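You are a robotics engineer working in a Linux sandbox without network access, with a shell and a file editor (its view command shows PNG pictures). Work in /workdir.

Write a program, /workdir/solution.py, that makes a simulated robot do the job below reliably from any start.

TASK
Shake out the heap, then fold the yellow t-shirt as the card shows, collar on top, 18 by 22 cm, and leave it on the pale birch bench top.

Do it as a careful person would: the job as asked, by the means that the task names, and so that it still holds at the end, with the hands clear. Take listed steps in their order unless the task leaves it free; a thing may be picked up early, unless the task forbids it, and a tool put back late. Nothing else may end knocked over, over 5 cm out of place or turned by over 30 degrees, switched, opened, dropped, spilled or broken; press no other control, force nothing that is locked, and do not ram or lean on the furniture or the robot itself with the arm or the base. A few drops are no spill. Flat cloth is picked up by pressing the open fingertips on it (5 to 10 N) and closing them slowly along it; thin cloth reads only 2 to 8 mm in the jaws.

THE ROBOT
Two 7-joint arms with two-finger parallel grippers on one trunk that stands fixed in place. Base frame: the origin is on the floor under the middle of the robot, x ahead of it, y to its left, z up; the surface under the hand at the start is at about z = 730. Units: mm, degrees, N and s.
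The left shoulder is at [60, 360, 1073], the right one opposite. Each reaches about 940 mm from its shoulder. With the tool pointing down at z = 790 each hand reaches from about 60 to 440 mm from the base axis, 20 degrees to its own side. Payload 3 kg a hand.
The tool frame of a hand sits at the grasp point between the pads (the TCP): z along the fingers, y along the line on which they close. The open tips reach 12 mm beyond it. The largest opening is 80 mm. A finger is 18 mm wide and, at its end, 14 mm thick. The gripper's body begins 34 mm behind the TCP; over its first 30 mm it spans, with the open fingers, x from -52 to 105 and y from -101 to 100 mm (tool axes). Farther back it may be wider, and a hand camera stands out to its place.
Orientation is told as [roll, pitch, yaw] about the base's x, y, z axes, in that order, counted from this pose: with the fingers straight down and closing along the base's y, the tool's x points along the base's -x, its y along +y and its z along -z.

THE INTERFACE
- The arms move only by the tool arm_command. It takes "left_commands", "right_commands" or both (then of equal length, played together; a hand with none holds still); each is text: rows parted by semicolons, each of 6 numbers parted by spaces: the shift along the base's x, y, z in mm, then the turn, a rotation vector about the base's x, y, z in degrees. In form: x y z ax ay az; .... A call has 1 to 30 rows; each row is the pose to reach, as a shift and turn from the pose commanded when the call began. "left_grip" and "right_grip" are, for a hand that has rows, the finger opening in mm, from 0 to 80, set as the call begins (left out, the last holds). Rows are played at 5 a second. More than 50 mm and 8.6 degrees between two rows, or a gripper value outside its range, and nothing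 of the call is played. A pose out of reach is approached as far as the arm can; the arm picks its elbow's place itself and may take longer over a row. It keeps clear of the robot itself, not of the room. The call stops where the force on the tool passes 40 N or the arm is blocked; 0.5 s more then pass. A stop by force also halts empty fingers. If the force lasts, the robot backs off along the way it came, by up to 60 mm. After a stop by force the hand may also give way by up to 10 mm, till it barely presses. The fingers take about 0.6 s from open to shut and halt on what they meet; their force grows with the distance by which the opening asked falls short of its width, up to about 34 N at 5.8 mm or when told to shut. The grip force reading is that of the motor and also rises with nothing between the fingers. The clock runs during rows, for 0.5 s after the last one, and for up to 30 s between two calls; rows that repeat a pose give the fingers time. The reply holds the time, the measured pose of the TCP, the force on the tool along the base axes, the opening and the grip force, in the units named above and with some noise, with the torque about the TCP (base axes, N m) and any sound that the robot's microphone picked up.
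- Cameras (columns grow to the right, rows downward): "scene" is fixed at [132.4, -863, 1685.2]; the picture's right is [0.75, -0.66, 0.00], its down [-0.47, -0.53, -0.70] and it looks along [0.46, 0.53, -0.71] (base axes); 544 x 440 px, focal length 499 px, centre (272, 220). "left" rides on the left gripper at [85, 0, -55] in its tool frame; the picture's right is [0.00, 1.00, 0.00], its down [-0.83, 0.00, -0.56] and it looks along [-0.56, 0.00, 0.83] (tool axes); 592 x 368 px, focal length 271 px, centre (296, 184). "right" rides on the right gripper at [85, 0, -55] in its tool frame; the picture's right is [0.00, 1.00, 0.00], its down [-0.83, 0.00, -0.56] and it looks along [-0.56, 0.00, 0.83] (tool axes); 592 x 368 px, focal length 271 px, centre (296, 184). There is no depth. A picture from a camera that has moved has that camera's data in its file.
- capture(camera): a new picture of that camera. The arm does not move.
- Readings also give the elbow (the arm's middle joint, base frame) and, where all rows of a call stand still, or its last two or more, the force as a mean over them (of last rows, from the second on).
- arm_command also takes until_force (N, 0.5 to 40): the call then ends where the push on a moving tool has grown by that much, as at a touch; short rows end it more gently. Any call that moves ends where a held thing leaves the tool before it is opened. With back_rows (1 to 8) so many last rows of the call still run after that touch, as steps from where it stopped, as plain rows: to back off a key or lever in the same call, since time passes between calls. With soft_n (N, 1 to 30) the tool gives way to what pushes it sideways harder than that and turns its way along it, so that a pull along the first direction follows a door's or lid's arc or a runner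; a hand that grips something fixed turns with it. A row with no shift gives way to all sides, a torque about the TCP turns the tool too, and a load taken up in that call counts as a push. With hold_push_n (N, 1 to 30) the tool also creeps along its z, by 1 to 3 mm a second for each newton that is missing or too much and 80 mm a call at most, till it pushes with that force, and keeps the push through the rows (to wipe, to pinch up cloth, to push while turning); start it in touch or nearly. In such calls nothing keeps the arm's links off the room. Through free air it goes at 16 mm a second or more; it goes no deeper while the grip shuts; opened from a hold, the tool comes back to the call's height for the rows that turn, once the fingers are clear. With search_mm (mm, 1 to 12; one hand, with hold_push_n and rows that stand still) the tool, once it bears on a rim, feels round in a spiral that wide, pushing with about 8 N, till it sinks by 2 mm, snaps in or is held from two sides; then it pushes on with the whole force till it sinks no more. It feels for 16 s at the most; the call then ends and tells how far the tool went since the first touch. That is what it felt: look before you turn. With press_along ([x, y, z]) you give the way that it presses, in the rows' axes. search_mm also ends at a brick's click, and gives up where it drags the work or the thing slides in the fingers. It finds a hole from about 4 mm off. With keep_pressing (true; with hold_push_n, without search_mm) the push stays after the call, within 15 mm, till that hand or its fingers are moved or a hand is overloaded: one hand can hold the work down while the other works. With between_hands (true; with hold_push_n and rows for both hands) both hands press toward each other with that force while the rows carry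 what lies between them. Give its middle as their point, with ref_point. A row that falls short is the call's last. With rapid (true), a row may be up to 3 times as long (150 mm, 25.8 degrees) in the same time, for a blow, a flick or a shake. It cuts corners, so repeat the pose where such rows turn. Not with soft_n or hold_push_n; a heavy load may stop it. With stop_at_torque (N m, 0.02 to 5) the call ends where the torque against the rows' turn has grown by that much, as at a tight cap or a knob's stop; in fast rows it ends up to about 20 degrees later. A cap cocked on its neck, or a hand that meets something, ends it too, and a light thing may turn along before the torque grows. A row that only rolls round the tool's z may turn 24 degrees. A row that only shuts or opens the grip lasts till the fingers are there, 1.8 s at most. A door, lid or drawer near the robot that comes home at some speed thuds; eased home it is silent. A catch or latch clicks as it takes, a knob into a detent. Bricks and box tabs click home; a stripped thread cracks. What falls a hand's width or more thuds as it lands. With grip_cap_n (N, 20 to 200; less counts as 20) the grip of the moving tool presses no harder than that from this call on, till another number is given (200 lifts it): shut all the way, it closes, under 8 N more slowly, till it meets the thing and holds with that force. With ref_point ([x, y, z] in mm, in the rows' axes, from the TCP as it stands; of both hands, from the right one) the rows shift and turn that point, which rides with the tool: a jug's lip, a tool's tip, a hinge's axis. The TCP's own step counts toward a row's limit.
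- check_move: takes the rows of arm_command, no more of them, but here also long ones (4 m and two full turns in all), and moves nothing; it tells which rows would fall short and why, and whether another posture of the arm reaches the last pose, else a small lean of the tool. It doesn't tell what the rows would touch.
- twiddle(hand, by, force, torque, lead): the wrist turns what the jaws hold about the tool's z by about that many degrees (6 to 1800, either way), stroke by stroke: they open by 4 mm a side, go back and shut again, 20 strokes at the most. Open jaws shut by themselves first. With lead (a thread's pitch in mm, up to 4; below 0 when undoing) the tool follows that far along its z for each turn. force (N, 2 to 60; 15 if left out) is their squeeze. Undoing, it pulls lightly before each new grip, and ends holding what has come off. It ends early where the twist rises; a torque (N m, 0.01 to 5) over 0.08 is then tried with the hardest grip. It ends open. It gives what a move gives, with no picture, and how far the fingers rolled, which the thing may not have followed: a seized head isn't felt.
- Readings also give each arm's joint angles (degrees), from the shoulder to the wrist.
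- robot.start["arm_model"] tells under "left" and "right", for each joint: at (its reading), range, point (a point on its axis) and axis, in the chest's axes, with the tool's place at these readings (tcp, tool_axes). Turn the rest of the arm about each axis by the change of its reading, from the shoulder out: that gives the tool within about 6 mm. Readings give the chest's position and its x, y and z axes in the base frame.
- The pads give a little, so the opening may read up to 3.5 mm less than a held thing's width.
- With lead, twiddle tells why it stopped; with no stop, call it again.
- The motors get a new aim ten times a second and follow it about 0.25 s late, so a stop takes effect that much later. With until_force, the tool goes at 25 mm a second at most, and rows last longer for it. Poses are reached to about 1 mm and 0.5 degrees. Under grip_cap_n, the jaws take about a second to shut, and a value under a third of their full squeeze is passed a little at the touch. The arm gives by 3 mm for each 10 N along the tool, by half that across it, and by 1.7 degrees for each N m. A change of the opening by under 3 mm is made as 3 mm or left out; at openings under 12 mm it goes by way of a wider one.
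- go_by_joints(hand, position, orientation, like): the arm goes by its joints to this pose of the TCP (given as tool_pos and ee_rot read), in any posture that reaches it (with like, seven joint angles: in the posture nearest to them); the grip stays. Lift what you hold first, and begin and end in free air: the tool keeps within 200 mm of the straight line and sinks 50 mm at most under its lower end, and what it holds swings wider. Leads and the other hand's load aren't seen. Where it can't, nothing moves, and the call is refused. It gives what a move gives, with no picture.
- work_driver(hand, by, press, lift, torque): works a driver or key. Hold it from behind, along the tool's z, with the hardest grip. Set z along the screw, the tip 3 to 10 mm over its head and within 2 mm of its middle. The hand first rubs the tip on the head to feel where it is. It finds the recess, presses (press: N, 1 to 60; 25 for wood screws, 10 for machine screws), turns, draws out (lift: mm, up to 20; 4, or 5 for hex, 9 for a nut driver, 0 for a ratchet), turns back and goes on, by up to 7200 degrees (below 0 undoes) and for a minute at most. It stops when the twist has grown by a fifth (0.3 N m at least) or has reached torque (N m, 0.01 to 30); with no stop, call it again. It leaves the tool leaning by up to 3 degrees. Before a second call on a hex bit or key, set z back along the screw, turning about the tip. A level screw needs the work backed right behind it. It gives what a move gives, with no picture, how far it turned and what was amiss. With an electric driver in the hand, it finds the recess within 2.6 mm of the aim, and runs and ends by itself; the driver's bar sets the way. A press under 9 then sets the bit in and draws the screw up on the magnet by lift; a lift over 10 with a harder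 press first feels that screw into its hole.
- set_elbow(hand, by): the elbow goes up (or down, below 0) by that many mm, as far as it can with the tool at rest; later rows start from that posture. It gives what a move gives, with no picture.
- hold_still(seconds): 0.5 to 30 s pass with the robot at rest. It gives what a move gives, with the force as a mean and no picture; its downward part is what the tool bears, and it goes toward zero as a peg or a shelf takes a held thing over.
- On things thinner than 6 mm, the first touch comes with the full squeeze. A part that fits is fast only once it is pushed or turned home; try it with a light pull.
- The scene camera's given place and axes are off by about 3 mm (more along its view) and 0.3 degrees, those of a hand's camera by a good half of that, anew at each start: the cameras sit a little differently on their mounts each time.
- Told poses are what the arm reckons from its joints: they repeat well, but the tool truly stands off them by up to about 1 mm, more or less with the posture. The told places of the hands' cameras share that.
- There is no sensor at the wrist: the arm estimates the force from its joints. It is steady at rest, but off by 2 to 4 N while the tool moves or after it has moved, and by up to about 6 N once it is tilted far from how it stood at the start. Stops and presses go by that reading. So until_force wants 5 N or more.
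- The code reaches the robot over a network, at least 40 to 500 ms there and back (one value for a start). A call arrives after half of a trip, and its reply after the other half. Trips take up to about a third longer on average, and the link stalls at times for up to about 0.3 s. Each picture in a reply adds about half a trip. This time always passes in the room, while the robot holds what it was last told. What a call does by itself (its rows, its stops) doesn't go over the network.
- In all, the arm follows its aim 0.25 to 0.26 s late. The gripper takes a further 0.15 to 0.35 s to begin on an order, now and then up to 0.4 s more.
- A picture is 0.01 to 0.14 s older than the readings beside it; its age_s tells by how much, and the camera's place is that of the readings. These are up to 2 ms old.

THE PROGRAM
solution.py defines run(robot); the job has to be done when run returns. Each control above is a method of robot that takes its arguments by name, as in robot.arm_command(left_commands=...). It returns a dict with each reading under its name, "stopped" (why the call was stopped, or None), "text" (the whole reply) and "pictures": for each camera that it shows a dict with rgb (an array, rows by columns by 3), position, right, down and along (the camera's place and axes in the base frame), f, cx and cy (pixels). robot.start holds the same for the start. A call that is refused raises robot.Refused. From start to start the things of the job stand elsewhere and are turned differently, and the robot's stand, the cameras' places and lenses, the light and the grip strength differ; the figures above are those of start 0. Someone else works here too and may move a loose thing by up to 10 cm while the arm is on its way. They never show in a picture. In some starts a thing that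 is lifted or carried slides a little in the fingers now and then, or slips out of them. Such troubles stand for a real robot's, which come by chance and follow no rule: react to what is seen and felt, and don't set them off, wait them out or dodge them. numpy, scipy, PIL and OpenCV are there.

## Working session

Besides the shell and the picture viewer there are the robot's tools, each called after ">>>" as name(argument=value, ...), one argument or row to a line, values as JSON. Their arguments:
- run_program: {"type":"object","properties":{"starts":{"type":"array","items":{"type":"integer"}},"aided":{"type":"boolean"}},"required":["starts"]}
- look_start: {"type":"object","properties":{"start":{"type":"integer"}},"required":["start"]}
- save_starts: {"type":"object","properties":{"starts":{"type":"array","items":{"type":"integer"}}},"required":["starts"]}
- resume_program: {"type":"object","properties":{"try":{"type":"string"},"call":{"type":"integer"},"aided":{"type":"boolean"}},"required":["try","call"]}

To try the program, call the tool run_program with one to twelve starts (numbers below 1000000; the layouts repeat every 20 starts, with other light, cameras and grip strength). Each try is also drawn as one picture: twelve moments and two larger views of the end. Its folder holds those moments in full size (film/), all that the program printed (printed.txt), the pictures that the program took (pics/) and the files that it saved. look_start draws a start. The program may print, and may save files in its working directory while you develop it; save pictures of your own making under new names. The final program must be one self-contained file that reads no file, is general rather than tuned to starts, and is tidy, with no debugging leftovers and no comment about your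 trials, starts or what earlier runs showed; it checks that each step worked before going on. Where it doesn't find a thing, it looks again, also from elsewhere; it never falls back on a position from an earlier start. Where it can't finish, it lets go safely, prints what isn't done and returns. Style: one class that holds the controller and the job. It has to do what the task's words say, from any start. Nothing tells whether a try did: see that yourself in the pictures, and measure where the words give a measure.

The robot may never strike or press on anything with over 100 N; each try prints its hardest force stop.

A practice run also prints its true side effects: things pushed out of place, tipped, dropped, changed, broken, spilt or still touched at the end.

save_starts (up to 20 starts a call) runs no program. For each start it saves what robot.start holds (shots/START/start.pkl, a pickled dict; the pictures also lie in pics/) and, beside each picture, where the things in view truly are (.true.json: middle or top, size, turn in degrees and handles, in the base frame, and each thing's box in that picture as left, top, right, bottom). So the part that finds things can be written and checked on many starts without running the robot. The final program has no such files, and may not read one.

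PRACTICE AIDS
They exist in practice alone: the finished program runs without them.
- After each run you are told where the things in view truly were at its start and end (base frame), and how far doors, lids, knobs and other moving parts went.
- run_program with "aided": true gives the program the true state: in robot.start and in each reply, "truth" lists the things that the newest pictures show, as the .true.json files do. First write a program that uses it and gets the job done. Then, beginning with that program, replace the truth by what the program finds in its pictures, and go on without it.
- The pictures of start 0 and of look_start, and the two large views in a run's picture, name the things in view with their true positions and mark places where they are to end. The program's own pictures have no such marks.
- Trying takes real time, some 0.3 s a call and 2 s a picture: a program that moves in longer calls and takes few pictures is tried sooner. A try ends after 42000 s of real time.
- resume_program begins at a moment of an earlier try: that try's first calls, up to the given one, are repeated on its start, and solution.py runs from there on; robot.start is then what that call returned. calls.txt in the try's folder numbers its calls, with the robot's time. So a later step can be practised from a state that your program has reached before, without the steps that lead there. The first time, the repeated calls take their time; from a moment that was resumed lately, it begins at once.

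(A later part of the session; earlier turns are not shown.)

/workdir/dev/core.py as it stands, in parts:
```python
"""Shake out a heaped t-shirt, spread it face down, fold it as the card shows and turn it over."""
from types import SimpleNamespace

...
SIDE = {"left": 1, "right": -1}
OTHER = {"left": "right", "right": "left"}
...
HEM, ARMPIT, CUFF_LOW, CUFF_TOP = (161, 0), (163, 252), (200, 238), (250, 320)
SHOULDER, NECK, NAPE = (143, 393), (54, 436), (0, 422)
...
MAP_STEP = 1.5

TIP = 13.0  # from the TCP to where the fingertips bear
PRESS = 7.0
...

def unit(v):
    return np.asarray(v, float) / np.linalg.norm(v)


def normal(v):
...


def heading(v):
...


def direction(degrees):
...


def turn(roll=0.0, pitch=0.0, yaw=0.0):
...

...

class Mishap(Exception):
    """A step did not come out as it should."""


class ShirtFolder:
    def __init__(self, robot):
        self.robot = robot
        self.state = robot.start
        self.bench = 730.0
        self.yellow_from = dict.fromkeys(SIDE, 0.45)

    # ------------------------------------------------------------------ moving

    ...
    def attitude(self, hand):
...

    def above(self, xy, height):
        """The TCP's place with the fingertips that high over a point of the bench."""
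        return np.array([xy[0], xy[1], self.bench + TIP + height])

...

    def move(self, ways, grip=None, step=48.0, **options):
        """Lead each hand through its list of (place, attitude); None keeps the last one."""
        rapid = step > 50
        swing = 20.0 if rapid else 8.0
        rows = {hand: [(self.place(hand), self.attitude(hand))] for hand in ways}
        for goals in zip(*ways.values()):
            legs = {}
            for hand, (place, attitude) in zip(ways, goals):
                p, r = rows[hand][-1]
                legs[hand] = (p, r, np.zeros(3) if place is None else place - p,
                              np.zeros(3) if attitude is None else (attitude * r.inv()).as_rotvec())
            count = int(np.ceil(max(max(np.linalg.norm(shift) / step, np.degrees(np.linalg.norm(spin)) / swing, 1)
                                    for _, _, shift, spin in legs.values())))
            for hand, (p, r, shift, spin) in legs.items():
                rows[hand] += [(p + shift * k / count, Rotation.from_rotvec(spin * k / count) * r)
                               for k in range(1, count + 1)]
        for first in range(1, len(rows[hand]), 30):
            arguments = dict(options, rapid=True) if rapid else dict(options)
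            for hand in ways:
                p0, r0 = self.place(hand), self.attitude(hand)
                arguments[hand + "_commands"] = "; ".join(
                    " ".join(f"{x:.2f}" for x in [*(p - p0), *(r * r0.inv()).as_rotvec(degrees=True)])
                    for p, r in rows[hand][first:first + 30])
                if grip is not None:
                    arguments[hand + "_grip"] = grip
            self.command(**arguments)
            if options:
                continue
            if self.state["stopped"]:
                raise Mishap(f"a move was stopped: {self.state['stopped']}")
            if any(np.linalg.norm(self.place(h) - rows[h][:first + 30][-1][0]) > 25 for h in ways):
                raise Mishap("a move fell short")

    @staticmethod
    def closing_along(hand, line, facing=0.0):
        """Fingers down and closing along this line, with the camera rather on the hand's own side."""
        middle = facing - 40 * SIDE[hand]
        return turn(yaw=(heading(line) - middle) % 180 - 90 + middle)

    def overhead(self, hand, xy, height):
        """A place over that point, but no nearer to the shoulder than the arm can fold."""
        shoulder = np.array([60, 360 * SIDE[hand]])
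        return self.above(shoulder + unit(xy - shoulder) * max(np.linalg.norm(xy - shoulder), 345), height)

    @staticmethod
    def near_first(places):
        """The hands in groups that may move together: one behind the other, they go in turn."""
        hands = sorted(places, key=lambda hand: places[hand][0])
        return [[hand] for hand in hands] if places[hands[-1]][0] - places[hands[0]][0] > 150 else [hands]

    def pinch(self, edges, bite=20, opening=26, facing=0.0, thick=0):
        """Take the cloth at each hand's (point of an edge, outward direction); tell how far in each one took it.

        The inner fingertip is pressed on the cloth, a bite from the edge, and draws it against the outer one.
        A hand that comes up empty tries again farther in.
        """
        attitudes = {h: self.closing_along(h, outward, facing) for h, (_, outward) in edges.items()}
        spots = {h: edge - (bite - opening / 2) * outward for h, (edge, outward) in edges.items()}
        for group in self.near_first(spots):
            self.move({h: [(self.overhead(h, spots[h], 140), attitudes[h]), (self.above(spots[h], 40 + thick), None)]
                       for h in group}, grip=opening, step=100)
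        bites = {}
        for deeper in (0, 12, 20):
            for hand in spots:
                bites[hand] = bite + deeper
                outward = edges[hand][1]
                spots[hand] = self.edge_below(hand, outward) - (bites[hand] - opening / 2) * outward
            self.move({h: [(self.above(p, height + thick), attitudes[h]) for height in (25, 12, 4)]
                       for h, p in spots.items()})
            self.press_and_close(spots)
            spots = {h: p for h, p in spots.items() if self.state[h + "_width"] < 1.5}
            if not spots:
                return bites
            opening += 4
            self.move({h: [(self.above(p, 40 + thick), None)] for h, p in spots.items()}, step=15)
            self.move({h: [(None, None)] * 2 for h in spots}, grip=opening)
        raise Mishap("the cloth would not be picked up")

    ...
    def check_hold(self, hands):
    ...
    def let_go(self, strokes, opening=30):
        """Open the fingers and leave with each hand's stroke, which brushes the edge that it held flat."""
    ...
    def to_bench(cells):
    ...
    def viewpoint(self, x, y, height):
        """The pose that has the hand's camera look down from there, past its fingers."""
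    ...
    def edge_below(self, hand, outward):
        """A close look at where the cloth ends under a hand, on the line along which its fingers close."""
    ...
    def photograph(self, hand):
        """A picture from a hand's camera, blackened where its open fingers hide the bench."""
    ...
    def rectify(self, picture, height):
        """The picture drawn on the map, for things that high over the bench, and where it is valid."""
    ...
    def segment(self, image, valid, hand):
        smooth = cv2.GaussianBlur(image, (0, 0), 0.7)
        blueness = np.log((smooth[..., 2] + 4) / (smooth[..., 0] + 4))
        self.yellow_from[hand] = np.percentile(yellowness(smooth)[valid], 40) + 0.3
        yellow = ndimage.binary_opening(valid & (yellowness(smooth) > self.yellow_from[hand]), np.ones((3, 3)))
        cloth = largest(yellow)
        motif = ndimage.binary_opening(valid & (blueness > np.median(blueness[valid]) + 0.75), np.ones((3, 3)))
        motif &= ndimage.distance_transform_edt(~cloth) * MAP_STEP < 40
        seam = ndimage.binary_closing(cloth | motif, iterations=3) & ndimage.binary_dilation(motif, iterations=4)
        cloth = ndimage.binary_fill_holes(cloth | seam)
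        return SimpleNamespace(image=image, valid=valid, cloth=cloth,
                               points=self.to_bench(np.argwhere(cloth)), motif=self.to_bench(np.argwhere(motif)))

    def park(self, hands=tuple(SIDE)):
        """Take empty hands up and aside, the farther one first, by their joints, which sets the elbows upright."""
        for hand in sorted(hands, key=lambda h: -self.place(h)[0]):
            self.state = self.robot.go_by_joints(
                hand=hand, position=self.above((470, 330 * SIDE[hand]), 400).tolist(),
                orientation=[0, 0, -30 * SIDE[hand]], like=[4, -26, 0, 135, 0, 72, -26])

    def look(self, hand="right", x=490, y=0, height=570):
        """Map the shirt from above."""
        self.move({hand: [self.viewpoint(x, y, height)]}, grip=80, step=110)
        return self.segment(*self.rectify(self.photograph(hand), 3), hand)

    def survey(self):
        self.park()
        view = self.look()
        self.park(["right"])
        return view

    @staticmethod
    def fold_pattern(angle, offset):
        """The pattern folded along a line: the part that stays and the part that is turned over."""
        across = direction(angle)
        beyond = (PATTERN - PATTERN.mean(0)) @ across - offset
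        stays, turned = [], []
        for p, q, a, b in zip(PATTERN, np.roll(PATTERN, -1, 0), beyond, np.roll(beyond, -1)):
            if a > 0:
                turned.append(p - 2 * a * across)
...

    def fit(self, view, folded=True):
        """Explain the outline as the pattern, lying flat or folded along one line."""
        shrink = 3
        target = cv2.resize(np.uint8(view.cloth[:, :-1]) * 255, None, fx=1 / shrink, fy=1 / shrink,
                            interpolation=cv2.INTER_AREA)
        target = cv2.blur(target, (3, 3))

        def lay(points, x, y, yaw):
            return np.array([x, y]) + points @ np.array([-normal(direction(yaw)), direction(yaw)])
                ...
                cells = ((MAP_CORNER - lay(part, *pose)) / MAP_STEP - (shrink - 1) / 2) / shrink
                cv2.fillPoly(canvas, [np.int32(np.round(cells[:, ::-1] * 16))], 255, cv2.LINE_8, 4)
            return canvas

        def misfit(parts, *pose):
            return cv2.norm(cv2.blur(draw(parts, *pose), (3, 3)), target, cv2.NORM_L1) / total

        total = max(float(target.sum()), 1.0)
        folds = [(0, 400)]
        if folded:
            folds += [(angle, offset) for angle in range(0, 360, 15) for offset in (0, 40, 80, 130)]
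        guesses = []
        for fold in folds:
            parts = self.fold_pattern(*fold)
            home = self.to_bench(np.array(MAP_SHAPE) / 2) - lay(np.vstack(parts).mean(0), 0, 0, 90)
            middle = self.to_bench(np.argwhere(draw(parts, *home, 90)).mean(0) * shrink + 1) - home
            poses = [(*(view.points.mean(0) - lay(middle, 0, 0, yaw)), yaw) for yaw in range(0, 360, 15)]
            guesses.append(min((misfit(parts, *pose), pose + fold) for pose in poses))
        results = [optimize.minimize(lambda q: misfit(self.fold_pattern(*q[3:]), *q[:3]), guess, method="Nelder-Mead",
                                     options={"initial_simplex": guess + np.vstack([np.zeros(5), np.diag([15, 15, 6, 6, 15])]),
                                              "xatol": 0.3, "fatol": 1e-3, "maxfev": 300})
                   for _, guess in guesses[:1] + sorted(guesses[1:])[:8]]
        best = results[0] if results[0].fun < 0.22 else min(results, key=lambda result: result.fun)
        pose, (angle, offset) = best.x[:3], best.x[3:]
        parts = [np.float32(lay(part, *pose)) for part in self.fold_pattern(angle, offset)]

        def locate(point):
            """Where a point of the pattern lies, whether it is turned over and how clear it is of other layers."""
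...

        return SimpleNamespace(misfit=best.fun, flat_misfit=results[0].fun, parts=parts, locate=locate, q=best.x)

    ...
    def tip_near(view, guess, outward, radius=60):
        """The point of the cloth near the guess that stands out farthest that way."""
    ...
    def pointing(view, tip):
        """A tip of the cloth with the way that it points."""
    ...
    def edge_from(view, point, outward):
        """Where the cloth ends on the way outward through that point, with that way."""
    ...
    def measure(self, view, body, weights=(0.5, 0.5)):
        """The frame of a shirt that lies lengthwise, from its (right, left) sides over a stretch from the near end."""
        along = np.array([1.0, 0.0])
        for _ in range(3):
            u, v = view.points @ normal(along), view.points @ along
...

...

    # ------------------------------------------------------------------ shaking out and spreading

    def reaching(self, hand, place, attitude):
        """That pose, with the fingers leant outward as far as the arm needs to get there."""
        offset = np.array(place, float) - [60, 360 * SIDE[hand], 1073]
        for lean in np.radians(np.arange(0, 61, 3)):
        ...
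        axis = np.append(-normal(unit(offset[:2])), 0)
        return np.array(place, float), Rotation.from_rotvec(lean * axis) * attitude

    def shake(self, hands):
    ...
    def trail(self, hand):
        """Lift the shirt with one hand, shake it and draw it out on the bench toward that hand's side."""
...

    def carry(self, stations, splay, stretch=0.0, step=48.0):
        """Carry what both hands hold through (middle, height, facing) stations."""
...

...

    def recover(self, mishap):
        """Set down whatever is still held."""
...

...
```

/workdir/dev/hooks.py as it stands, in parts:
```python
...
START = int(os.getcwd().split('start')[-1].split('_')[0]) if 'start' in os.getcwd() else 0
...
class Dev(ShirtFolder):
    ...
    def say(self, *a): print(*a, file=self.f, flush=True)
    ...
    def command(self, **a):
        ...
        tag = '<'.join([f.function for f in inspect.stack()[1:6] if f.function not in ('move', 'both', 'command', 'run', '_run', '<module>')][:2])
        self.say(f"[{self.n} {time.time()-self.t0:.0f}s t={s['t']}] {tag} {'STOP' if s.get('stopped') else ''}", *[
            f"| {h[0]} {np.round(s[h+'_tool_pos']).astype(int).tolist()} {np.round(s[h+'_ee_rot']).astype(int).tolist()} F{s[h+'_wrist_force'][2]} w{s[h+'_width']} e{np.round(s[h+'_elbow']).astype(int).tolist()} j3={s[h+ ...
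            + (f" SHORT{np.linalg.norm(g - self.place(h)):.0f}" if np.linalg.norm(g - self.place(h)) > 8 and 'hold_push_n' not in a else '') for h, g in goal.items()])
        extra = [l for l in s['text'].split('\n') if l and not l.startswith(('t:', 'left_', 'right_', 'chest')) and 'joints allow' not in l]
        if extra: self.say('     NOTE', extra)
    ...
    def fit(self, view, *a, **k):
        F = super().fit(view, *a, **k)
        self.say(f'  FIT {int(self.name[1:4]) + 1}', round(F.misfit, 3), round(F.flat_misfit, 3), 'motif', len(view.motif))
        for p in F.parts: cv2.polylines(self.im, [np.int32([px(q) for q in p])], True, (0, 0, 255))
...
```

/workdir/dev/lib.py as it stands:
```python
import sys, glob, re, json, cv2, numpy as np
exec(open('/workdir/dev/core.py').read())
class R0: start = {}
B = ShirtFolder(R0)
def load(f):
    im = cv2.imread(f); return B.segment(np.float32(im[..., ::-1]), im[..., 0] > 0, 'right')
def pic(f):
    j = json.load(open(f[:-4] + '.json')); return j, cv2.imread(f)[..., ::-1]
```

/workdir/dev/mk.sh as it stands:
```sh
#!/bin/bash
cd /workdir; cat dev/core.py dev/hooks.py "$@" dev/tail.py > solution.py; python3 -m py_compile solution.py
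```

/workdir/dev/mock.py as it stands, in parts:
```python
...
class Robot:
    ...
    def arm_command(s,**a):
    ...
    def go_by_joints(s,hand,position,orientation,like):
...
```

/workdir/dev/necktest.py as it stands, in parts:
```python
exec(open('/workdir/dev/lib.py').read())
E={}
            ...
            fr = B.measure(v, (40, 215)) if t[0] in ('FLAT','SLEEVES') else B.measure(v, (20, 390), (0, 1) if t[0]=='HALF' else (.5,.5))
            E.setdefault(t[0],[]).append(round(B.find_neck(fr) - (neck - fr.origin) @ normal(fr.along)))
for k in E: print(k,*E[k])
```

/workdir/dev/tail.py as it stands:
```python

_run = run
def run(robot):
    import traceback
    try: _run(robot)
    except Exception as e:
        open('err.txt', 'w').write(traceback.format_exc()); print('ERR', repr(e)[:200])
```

```bash
cd /workdir; cp dev/core.py dev/core_015.py; python3 - <<'P'
s=open('dev/core_015.py').read()
def rep(a,b,new):
    global s
    i=s.index(a); j=s.index(b,i) if b else len(s)
    s=s[:i]+new+s[j:]
rep('TIP = 13.0','\n\ndef unit','''BENCH = 730.0
TIP = 13.0  # from the TCP to where the fingertips bear
PRESS = 7.0
BITE = 20  # how far from an edge the cloth is taken
HEM_PLACE = 280.0  # where the hem is laid, ahead of the robot

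# What the card asks for.
WIDTH, LENGTH, TOLERANCE, STICK_OUT, HUMP = 180.0, 220.0, 17.0, 10.0, 17.0
STRIP = WIDTH - 14  # folds widen as the shirt is doubled and turned over
''')
rep('class Mishap','class ShirtFolder','')
s=s.replace('Mishap(','RuntimeError(').replace('        self.bench = 730.0\n','        self.mishaps = (RuntimeError, robot.Refused)\n        self.last_try = False\n').replace('self.bench','BENCH')
rep('    def above(self','    def move(self','''    @staticmethod
    def above(xy, height):
        """The TCP's place with the fingertips that high over a point of the bench."""
        return np.array([xy[0], xy[1], BENCH + TIP + height])

    @staticmethod
    def arm_root(hand):
        return np.array([60.0, 360.0 * SIDE[hand], 1073.0])

    def arm_shape(self, hand, place, attitude):
        """Balls (x, y, z, radius) that fill out an arm with its hand in that pose."""
        def square_to(v, axis):
            return unit(v - axis * (v @ axis))

        root = self.arm_root(hand)
        flange, palm, camera, *ends = place + attitude.apply(
            [[0, 0, 207], [0, 0, 100], [-85, 0, 55], [0, 72, 70], [0, -72, 70]])
        wrist = flange - 88 * square_to(flange - root, unit(flange - place))
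        reach, way = np.linalg.norm(wrist - root), unit(wrist - root)
        bend = np.arccos(np.clip((327 ** 2 + reach ** 2 - 393 ** 2) / (2 * 327 * reach), -1, 1))
        elbow = root + 327 * (np.cos(bend) * way + np.sin(bend) * square_to(np.array([0, 0, 1]), way))
        return np.vstack([np.linspace([*a, radius], [*b, radius], 10) for a, b, radius in (
            (root, elbow, 65), (elbow, wrist, 62), (wrist, flange, 50), (flange, palm, 48), (*ends, 36),
            (palm, camera, 24))])

    def clearance(self, poses):
        """The gap between the arms with the hands in these poses."""
        left, right = (self.arm_shape(h, *poses.get(h, (self.place(h), self.attitude(h)))) for h in SIDE)
        return (np.linalg.norm(left[:, None, :3] - right[:, :3], axis=2) - left[:, 3:] - right[:, 3]).min()

    def command(self, **arguments):
        self.state = self.robot.arm_command(**arguments)

''')
s=s.replace('''        for first in range(1, len(rows[hand]), 30):
''','''        gaps = [self.clearance(dict(zip(rows, poses))) for poses in zip(*rows.values())]
        if min(gaps) < min(gaps[0] - 1, 12):
            raise RuntimeError("the arms would come too close to each other")
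        for first in range(1, len(gaps), 30):
''')
s=s.replace('''        shoulder = np.array([60, 360 * SIDE[hand]])
        return self.above(shoulder + unit(xy - shoulder) * max(np.linalg.norm(xy - shoulder), 345), height)''','''        root = self.arm_root(hand)[:2]
        return self.above(root + unit(xy - root) * max(np.linalg.norm(xy - root), 345), height)''')
s=s.replace("np.array(place, float) - [60, 360 * SIDE[hand], 1073]","place - self.arm_root(hand)").replace("return np.array(place, float), Rotation","return place, Rotation")
s=s.replace("def pinch(self, edges, bite=20, opening=26,","def pinch(self, edges, bite=BITE, opening=BITE + 6,")
s=s.replace('''                outward = edges[hand][1]
                spots[hand] = self.edge_below(hand, outward) - (bites[hand] - opening / 2) * outward
''','''                expected, outward = edges[hand]
                edge = self.edge_below(hand, outward)
                if len(edges) > 1 and np.linalg.norm(edge - expected) > 20:
                    raise RuntimeError("the shirt is not where it was seen")
                spots[hand] = edge - (bites[hand] - opening / 2) * outward
''')
rep('    def park(self','    @staticmethod\n    def fold_pattern','''    def park(self, hands=tuple(SIDE)):
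        """Take empty hands up and aside, the farther one first, by their joints, which sets the elbows upright."""
        for hand in sorted(hands, key=lambda h: -self.place(h)[0]):
            place, yaw = self.above((470, 330 * SIDE[hand]), 400), -30 * SIDE[hand]
            try:
                self.state = self.robot.go_by_joints(hand=hand, position=place.tolist(), orientation=[0, 0, yaw],
                                                     like=[4, -26, 0, 135, 0, 72, -26])
            except self.robot.Refused:
                self.move({hand: [(place, turn(yaw=yaw))]})

    def look(self, hand="right", x=490, y=0, height=570):
        """Map the shirt from above."""
        self.move({hand: [self.viewpoint(x, y, height)]}, grip=80, step=110)
        return self.segment(*self.rectify(self.photograph(hand), 3), hand)

    def survey(self):
        """Find the shirt with both hands out of the way, from other places too if need be."""
        self.park()
        for hand, y in (("right", 0), ("left", 120), ("right", -220)):
            view = self.look(hand, y=y)
            self.park([hand])
            if view.found:
                return view
        raise RuntimeError("the shirt is nowhere to be seen")

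''')
rep('        return SimpleNamespace(image=image','\n    def park','''        return SimpleNamespace(cloth=cloth, points=self.to_bench(np.argwhere(cloth)),
                               found=cloth.sum() * MAP_STEP ** 2 > 5000, face_up=motif.sum() * MAP_STEP ** 2 > 1500)
''')
s=s.replace("parts=parts, locate=locate, q=best.x)","parts=parts, locate=locate)").replace("def fit(self, view, folded=True):","def fit(self, view):").replace('''        folds = [(0, 400)]
        if folded:
            folds += [(angle''','''        folds = [(0, 400)] + [(angle''')
rep('    @staticmethod\n    def find_neck','    # ------------------------------------------------------------------ shaking','''    @staticmethod
    def find_neck(u, v, near=0):
        """Where across the shirt its neck lies, from the outline of the end that v points to."""
        us, span = near + np.arange(-104, 105), np.arange(-68, 69)
        outline = np.array([v[abs(u - at) < 1.2].max(initial=v.max() - 45) for at in us])
        collar = np.interp(abs(span), *np.transpose([NAPE, NECK, SHOULDER]))
        gaps = np.lib.stride_tricks.sliding_window_view(outline, len(span)) - collar
        gaps -= gaps.mean(1, keepdims=True) + np.outer(np.clip(gaps @ span / (span @ span), -0.12, 0.12), span)
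        return us[span[-1] + np.argmin(abs(gaps).mean(1))]

''')
rep('    def carry(self',None,'''    def carry(self, stations, splay=90.0, stretch=0.0, step=48.0):
        """Carry what both hands hold through (x, y, height[, facing[, pitch]]) stations of its middle."""
        half = (np.linalg.norm((self.place("left") - self.place("right"))[:2]) + stretch) / 2

        def pose(hand, x, y, height, facing=0.0, pitch=0.0):
            place = self.above((x, y) + SIDE[hand] * half * direction(facing + 90), height)
            return self.reaching(hand, place, turn(pitch=pitch) * turn(yaw=facing - splay * SIDE[hand]))

        self.move({hand: [pose(hand, *station) for station in stations] for hand in SIDE}, step=step)
        self.check_hold(SIDE)

    def hang(self, x, height, splay=90.0, stretch=6.0):
        """Lift what both hands hold to hang straight ahead of the robot."""
        left, right = self.place("left")[:2], self.place("right")[:2]
        middle, facing = (left + right) / 2, heading(-normal(left - right))
        self.carry([(*(middle + ((x, 0) - middle) * k), height * k, facing * max(1 - 1.4 * k, 0))
                    for k in np.linspace(0.1, 1, 7)], splay, stretch, step=100)

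    def shake_and_lay(self, far, near, slack):
        """Shake the shirt between two of its tips and draw it out toward the robot."""
        if np.linalg.norm(self.place("left") - self.place("right")) - slack < 300:
            raise RuntimeError("the hands are too close together to shake the shirt")
        self.hang(far, 435, splay=0, stretch=-slack)
        self.shake(SIDE)
        self.carry([*np.linspace((far, 0, 335), (near, 0, 12), 15), (near, 0, 5)], splay=0)
        self.let_go({h: (0, 24 * s) for h, s in SIDE.items()})

    def shake_out(self, view):
        """Hand the shirt over, each time to the point that hung lowest, and lay it out between the last two."""
        tip = view.points[np.argmin(np.linalg.norm((view.points - (700, 0)) * [1, 0.3], axis=1))]
        hand = "left" if tip[1] > 0 else "right"
        self.pinch({hand: self.pointing(view, tip)}, bite=44, opening=50, thick=15)
        for again in (True, False):
            self.trail(hand)
            holder, hand = hand, OTHER[hand]
            view = self.look(hand, 480, 30 * SIDE[hand], 540)
            if not view.found:
                raise RuntimeError("the shirt did not trail over the bench")
            tip = view.points[np.argmax(np.linalg.norm(view.points - self.place(holder)[:2], axis=1))]
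            self.pinch({hand: self.pointing(view, tip)}, bite=24, opening=36)
            if again:
                self.let_go({holder: (0, 0)}, 80)
        self.shake_and_lay(730, 385, slack=20)

    def lay_by_cuffs(self, view, cuffs):
        """Shake the shirt by both cuffs, which lets the body fall open."""
        middle = view.points.mean(0)
        tips = sorted((self.tip_near(view, cuff.place, cuff.place - middle) for cuff in cuffs), key=lambda tip: -tip[1])
        self.pinch({h: self.pointing(view, tip) for h, tip in zip(SIDE, tips)}, bite=30, opening=38)
        self.shake_and_lay(720, 360, slack=30)

    def take_hem(self, view, middle, up, turn_over):
        """Take the hem by both corners."""
        edges = []
        for s in (1, -1):
            corner = self.tip_near(view, middle + s * HEM[0] * normal(up), s * normal(up) - up)
            edges.append(self.edge_from(view, corner - s * 15 * normal(up), -up))
        self.pinch(dict(zip(SIDE, edges[::-1] if turn_over else edges)), facing=heading(-up if turn_over else up))

    def change_hands(self):
        """Set the hem down pointing at the robot, and take each corner with the other hand."""
        self.carry([(430, 10, 130), (500, 20, 460), (490, 20, 460, 30), (480, 30, 460, 60), (480, 55, 460, 78),
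                    (480, 65, 450, 82), (480, 75, 440, 85), (480, 95, 400, 90), (480, 110, 170, 90),
                    (480, -50, 12, 90), (480, -50, 5, 90)], step=40)
        self.let_go(dict.fromkeys(SIDE, (0, -20)))
        self.take_hem(self.survey(), np.array([480, -65]), direction(90), turn_over=True)

    def lay_by_hem(self):
        """Hang the shirt by its hem, which lets the collar fall open, and draw it out toward the robot."""
        self.hang(748, 455)
        self.carry([(748, 0, 437), (HEM_PLACE + BITE, 0, 12), (HEM_PLACE + BITE, 0, 5)])
        self.let_go(dict.fromkeys(SIDE, (-24, 0)))

    def lay_by_shoulders(self, view, frame):
        """Hang the shirt by its shoulders, which lets the sleeves fall open, and draw it out away from the robot."""
        self.pinch({h: self.edge_from(view, frame.at(s * GRIP_U, CUFF_TOP[1]), frame.along) for h, s in SIDE.items()})
        drop = SHOULDER[1] - 12
        self.hang(HEM_PLACE + 60, drop + 50)
        self.carry([(HEM_PLACE, 0, drop + clear) for clear in (40, 30, 20, 10)]
                   + [(HEM_PLACE + drop + 4, 0, height) for height in (12, 5)])
        self.let_go(dict.fromkeys(SIDE, (24, 0)))

    def open_frame(self, view):
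        """The frame of the open shirt, from the middle of its hem to its neck, and whether it lies fit to fold."""
        body = self.measure(view, (40, 215))
        frame = self.frame(view, body.origin, unit(body.at(self.find_neck(body.u, body.v), NAPE[1]) - body.origin))
        frame.ready = (min(frame.u.max(), -frame.u.min()) > CUFF_TOP[0] - 24 and abs(frame.v.max() - NECK[1]) < 14
                       and np.ptp(body.sides, axis=1).min() > 2 * HEM[0] - 18 and self.in_place(frame))
        return frame

    @staticmethod
    def in_place(frame):
        """Whether the shirt lies where both arms can fold it."""
        return abs(frame.origin[0] - HEM_PLACE) < 30 and abs(frame.origin[1]) < 50 and abs(heading(frame.along)) < 9

    def spread(self):
        """Work the shirt until it lies smooth and face down, with the collar away from the robot."""
        smoothed = 0
        for _ in range(14):
            try:
                view = self.survey()
                lie = self.fit(view)
                hems, cuffs = ([lie.locate(np.array(point) * [s, 1]) for s in (1, -1)] for point in (HEM, CUFF_TOP))
                middle, span = (hems[0].place + hems[1].place) / 2, cuffs[0].place - cuffs[1].place
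                up = unit(normal(hems[1].place - hems[0].place))
                up *= np.sign(up @ (view.points.mean(0) - middle))
                if lie.flat and not view.face_up and abs(heading(up)) < 15 and middle[0] < 330 and abs(middle[1]) < 120:
                    frame = self.open_frame(view)
                    if smoothed and frame.ready:
                        return view, frame
                    smoothed = (smoothed + 1) % 4
                    if smoothed:
                        self.lay_by_shoulders(view, frame)
                    else:
                        self.lay_by_cuffs(view, cuffs)
                elif lie.misfit < 0.25 and min(hem.clear for hem in hems) > 40 and hems[0].turned == hems[1].turned:
                    self.take_hem(view, middle, up, turn_over=up[0] < 0)
                    if view.face_up and up[0] > 0:
                        self.change_hands()
                    self.lay_by_hem()
                elif lie.misfit < 0.19 and np.linalg.norm(span) > 370 and abs(span[1]) > 220:
                    self.lay_by_cuffs(view, cuffs)
                else:
                    self.shake_out(view)
            except self.mishaps as mishap:
                print(f"Looking again: {mishap}.")
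                self.release()
        raise RuntimeError("the shirt would not lie open")

    # ------------------------------------------------------------------ folding

    def swing(self, goals, low):
        """Carry each hand in an arch to its goal, to end that high over the bench."""
        ways = {}
        for hand, goal in goals.items():
            start = self.place(hand)[:2]
            rise = 0.45 * np.linalg.norm(goal - start)
            ways[hand] = [(self.above(start + (goal - start) * (1 - np.cos(np.pi * k)) / 2,
                                      2 + rise * np.sin(np.pi * k) ** 1.6 + (low[hand] - 2) * k), None)
                          for k in np.linspace(0, 1, 17)[1:]]
        self.move(ways)
        self.check_hold(goals)

    def fold_side(self, view, frame, side, line):
        """Fold one side with its sleeve over the back, along the line that far from the middle."""
        out = side * normal(frame.along)
        cuff_hand = "left" if side > 0 else "right"
        hem_hand = OTHER[cuff_hand]
        corner = self.tip_near(view, frame.at(side * HEM[0], 0), out - frame.along)
        tip = self.tip_near(view, frame.at(side * CUFF_TOP[0], CUFF_TOP[1]), out)
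        edges = {hem_hand: self.edge_from(view, corner + 15 * frame.along, out),
                 cuff_hand: self.edge_from(view, tip - 5 * frame.along, out)}
        bites = self.pinch(edges)
        hem = edges[hem_hand][0]
        self.swing({hem_hand: hem - (2 * ((hem - frame.origin) @ out - line) - bites[hem_hand]) * out,
                    cuff_hand: frame.at(side * (2 * line - CUFF_TOP[0] + bites[cuff_hand] + 8), CUFF_TOP[1] - 8)},
                   {hem_hand: 9, cuff_hand: 13 if side > 0 else 19})
        self.let_go(dict.fromkeys(SIDE, -26 * out))

    def fold_sides(self, view, frame):
        self.fold_side(view, frame, 1, STRIP / 2)
        view = self.survey()
        crease = self.measure(view, (20, 390), weights=(0, 1))
        half = -self.find_neck(crease.u, crease.v, near=-STRIP / 2)
        self.insist(abs(half - STRIP / 2) < 15 and crease.u.max() < 12, "the first side is folded crookedly")
        frame = self.frame(view, crease.at(-half, 0), crease.along)
        if not self.in_place(frame):
            raise RuntimeError("the shirt has slid out of place")
        self.fold_side(view, frame, -1, np.clip(2 * half, STRIP - 2, STRIP + 2) - half)

    def take_end(self, view, frame, inset, **grasp):
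        """Take the near end, that far in from each corner."""
        half = max(np.ptp(frame.sides[0]) / 2 - inset, 60)
        edges = {h: self.edge_from(view, frame.at(s * half, 100), -frame.along) for h, s in SIDE.items()}
        return half, self.pinch(edges, **grasp)

    def fold_hem(self):
        """Draw the strip straight and fold its hem up to the collar, with what turning it over will take back."""
        view = self.survey()
        frame = self.measure(view, (20, 390))
        self.insist(np.ptp(frame.u) < WIDTH + 10 and np.median(np.ptp(frame.sides, axis=1)) > WIDTH - 24,
                    "the second side is folded crookedly")
        if not self.in_place(frame):
            raise RuntimeError("the shirt has slid out of place")
        half, bites = self.take_end(view, frame, 17, bite=24, opening=32, thick=4)
        self.move({h: [(self.above(frame.at(s * half, bites[h] - 41), 8), None)] for h, s in SIDE.items()}, step=12)
        self.swing({h: frame.at(s * half, frame.v.max() - bites[h] - SHORT) for h, s in SIDE.items()},
                   dict.fromkeys(SIDE, 16))
        self.let_go(dict.fromkeys(SIDE, 24 * frame.along))

    def turn_over(self):
        """Lift the folded shirt by its crease and lay it down on its other face."""
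        view = self.survey()
        frame = self.measure(view, (20, 180))
        self.insist(np.ptp(frame.u) < WIDTH + TOLERANCE and abs(frame.v.max() - LENGTH) < 30,
                    "the hem is folded crookedly")
        self.take_end(view, frame, 22, bite=END_BITE, opening=END_BITE + 10, thick=8)
        x, y = frame.origin
        self.carry(TURN(x, y), step=26)
        self.let_go(dict.fromkeys(SIDE, (30, 0)), 36)

    def inspect(self):
        """Hold the folded shirt against the card."""
        x, y = self.survey().points.mean(0)
        pictures = []
        for dx, dy in ((-80, 0), (-15, -60), (-15, 60), (-15, 0)):
            self.move({"right": [self.viewpoint(min(x, 575) + dx, y + dy, 330)] * 3}, step=110)
            pictures.append(self.photograph("right"))
        self.park(["right"])
        view = self.segment(*self.rectify(pictures[-1], 12), "right")
        frame = self.measure(view, (35, 185))
        self.say('  FINAL', view.face_up, 'W', round(np.ptp(frame.u)), 'L', round(frame.v.max()), 'out', np.round(abs([frame.u.min(), frame.u.max()] - np.median(frame.sides, 0))), 'neck', self.find_neck(frame.u, -frame.v))

    # ------------------------------------------------------------------ the job

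    def insist(self, neat, complaint):
        """Begin again after an untidy fold, as long as there are tries left."""
        if not neat and not self.last_try:
            raise RuntimeError(complaint)

    def release(self):
        """Set down whatever is still held and take the hands off it."""
        aloft = [h for h in SIDE if 0.8 < self.state[h + "_width"] < 20 and self.place(h)[2] > BENCH + 80]
        with suppress(*self.mishaps):
            if len(aloft) == 1:
                self.park([OTHER[aloft[0]]])
                self.trail(aloft[0])
            elif aloft:
                shift = (520, 0) - (self.place("left") + self.place("right"))[:2] / 2
                self.move({h: [(self.above(self.place(h)[:2] + shift, 50), None)] for h in SIDE})
        with suppress(*self.mishaps):
            self.move({h: [(None, None)] * 3 for h in SIDE}, grip=60)
            self.move({h: [(self.place(h) + [0, 15 * s, 50], None)] for h, s in SIDE.items()})
        with suppress(*self.mishaps):
            self.park()

    def work(self):
        for tries_left in reversed(range(TRIES)):
            self.last_try = not tries_left
            try:
                self.fold_sides(*self.spread())
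                self.fold_hem()
                self.turn_over()
                self.inspect()
                print("The shirt is folded as the card shows.")
                return
            except self.mishaps as mishap:
                print(f"Beginning again: {mishap}." if tries_left else f"The folding is not done: {mishap}.")
                self.release()


def run(robot):
    ShirtFolder(robot).work()
''')
s=s.replace("from types import","from contextlib import suppress\nfrom types import")
s=s.replace("        best = results[0] if results[0].fun < 0.22 else min(","        flat = results[0].fun < 0.22\n        best = results[0] if flat else min(").replace("flat_misfit=results[0].fun","flat=flat")
open('dev/core.py','w').write(s)
h=open('dev/hooks.py').read()
h=h.replace("round(F.flat_misfit, 3), 'motif', len(view.motif))","round(F.misfit, 3) if F.flat else 1, 'motif', view.face_up)")
h=h[:h.index("    def recover(self")]+'''    def release(self):
        import sys
        self.say('  MISHAP', self.n, sys.exc_info()[1]); super().release()
    def measure(self, view, body, *a, **k):
        fr = super().measure(view, body, *a, **k)
        tag = 'HALF' if k else {215: 'FLAT', 390: 'STRIP', 180: 'PACK', 185: 'DONE'}[body[1]]
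        self.say('  ' + tag, 'L', round(fr.v.max()), 'w', np.round(np.ptp(fr.sides, axis=1)[np.linspace(0, len(fr.sides) - 1, 5).astype(int)]).astype(int), 'u', round(fr.u.min()), round(fr.u.max()), np.round(fr.origin), round(heading(fr.along), 1), self.name)
        if tag == 'HALF': self.say('  NECK', -self.find_neck(fr.u, fr.v, -83))
        return fr
    def open_frame(self, view):
        fr = super().open_frame(view)
        self.say('  SLEEVES', fr.ready, self.name, round(fr.u.max()), round(-fr.u.min()), round(fr.v.max()))
        return fr
    def clearance(self, poses):
        c = super().clearance(poses); self.gap = min(self.gap, c); return c
    gap = 999
'''
h=h.replace("{'STOP' if s.get('stopped') else ''}\"","{'STOP' if s.get('stopped') else ''}{f' GAP{self.gap:.0f}' if self.gap < 60 else ''}\"").replace("        extra = [l for l in s['text']","        self.gap = 999\n        extra = [l for l in s['text']")
open('dev/hooks.py','w').write(h)
open('dev/r5.py','w').write('''
TRIES = 1
GRIP_U = (135, 147)[START // 2 % 2]
SHORT = 22
END_BITE = (30, 38, 30)[START // 4 % 3]
def TURN(x, y):
    return [[(x, y, 60), (x - 20, 0, 150), (400, 0, 215), (385, 0, 215), (395, 0, 200), (430, 0, 178), (600, 0, 28), (615, 0, 13)],
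            [(x, y, 60), (x - 30, 0, 150), (385, 0, 208), (370, 0, 208), (380, 0, 195), (415, 0, 175, 0, 10), (570, 0, 30, 0, 24), (585, 0, 14, 0, 24)],
            [(x, y, 10), (x - 50, 0, 60), (310, 0, 130), (335, 0, 162), (400, 0, 176), (470, 0, 164, 0, 12), (528, 0, 134, 0, 24), (568, 0, 80, 0, 24), (586, 0, 30, 0, 24), (588, 0, 14, 0, 24)],
            [(x, y, 10), (x - 40, 0, 70), (340, 0, 160), (345, 0, 188), (385, 0, 192), (440, 0, 180, 0, 10), (505, 0, 136, 0, 24), (550, 0, 78, 0, 24), (570, 0, 30, 0, 24), (572, 0, 14, 0, 24)]][START % 4]
def run(robot):
    Dev(robot).work()
''')
P
bash dev/mk.sh dev/r5.py dev/fake.py; for s in 61 62; do SEQ="013_25/004 013_25/015 013_25/026 013_25/039 013_25/056 013_25/073 013_25/087 013_25/117 015_51/103 @H @S @P @P" C=30 python3 dev/mock.py $s 2>&1 | grep -v '^  ' | tail -12 | cut -c1-170; done; grep -E "GAP|MISHAP|SLEEVES" tmp/mock_start62/log.txt | cut -c1-60; bash dev/mk.sh dev/r5.py
```

```text
44 ['let_go', 'lay_by_hem'] (27, 'fore', 'fore', 5, [[276, 141, 748], [276, -141, 748]]) reach 235 413
61 ['let_go', 'lay_by_hem'] (135, 'wrist', 'wrist', 8, [[305, 117, 843], [305, -117, 843]]) reach 231 394
Traceback (most recent call last):
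IndexError: index -1 is out of bounds for axis 0 with size 0
44 ['let_go', 'lay_by_hem'] (27, 'fore', 'fore', 5, [[276, 141, 748], [276, -141, 748]]) reach 235 413
61 ['let_go', 'lay_by_hem'] (135, 'wrist', 'wrist', 8, [[305, 117, 843], [305, -117, 843]]) reach 231 394
Traceback (most recent call last):
IndexError: index -1 is out of bounds for axis 0 with size 0
[64 7s t=137.6] let_go<change_hands  GAP60 | l [341,-70,843]
  SLEEVES False o079.png 212 192 433
  SLEEVES True o090.png 245 247 437
[98 11s t=208.0] let_go<fold_side  GAP58 | l [601,-81,932] [
[114 12s t=239.8] pinch<pinch  GAP46 | l [280,73,787] [0,0,-
[115 12s t=241.2] pinch<pinch  GAP46 | l [280,73,751] [0,0,-
[116 12s t=242.8] press_and_close<pinch  GAP46 | l [280,73,7
[117 12s t=243.8] press_and_close<pinch  GAP46 | l [280,73,7
[118 12s t=245.2] fold_hem<work  GAP46 | l [256,73,751] [0,0
[119 12s t=249.2] swing<fold_hem  GAP46 | l [662,73,759] [0,
[120 12s t=251.8] let_go<fold_hem  GAP46 | l [686,73,843] [0
[125 12s t=261.2] pinch<pinch  GAP36 | l [496,68,791] [0,0,-
[126 12s t=262.6] pinch<pinch  GAP36 | l [496,68,755] [0,0,-
[127 12s t=264.2] press_and_close<pinch  GAP36 | l [496,68,7
[128 12s t=265.2] press_and_close<pinch  GAP36 | l [496,68,7
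[129 13s t=271.6] carry<turn_over  GAP36 | l [588,68,757] [-
[130 13s t=274.2] let_go<turn_over  GAP36 | l [618,68,843] [
```

```bash
cd /workdir; python3 - <<'P'
s=open('dev/core.py').read()
s=s.replace('''        along = np.array([1.0, 0.0])
        for _ in range(3):''','''        if not view.found:
            raise RuntimeError("the shirt is out of sight")
        along = np.array([1.0, 0.0])
        for _ in range(3):''')
open('dev/core.py','w').write(s)
s=open('dev/necktest.py').read().replace("B.find_neck(fr)","B.find_neck(fr.u, fr.v, -83 if t[0]=='HALF' else 0)")
open('dev/necktest.py','w').write(s)
s=open('dev/lib.py').read().replace("start = {}","start = {}; Refused = KeyError")
open('dev/lib.py','w').write(s)
P
python3 dev/necktest.py runs/012_start* runs/013_start* runs/014_start{36,38,39,42,46} | cut -c1-250; bash dev/mk.sh dev/r5.py
```

```text
FLAT -2 5 1 -2 5 -4 -2 2 1 0 -2 -2 3 -1 3 7 4 1 -2 -1 3 1 5 -1
HALF -2 0 1 0 5 -6 -4 -1 0 -3 -2 1 -1 3 6 2 1 -3 -10 1 1 2 -7
STRIP 4 0 -2 1 -3 -4 1 6 -2 -2 9 1 14 13 2 -1 3 -6 -1 0 3 -4
SLEEVES 2 -1 -1 -1 0 -5 -2 -2 -2 -2 -5 0 1 0 -1 -2 3 4 2 2 3 4 -3 0 2 0 -1 1 1 3 5 3 3 3 8 5 8 7 5 2 3 4 4 -2 -1 -2 7 2 1 2 -2 -5 -3 -1 -2 -4 -6 -7 -1 -2 3 -3 -6 1 1 5 0 0 -1 -3 -1
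```

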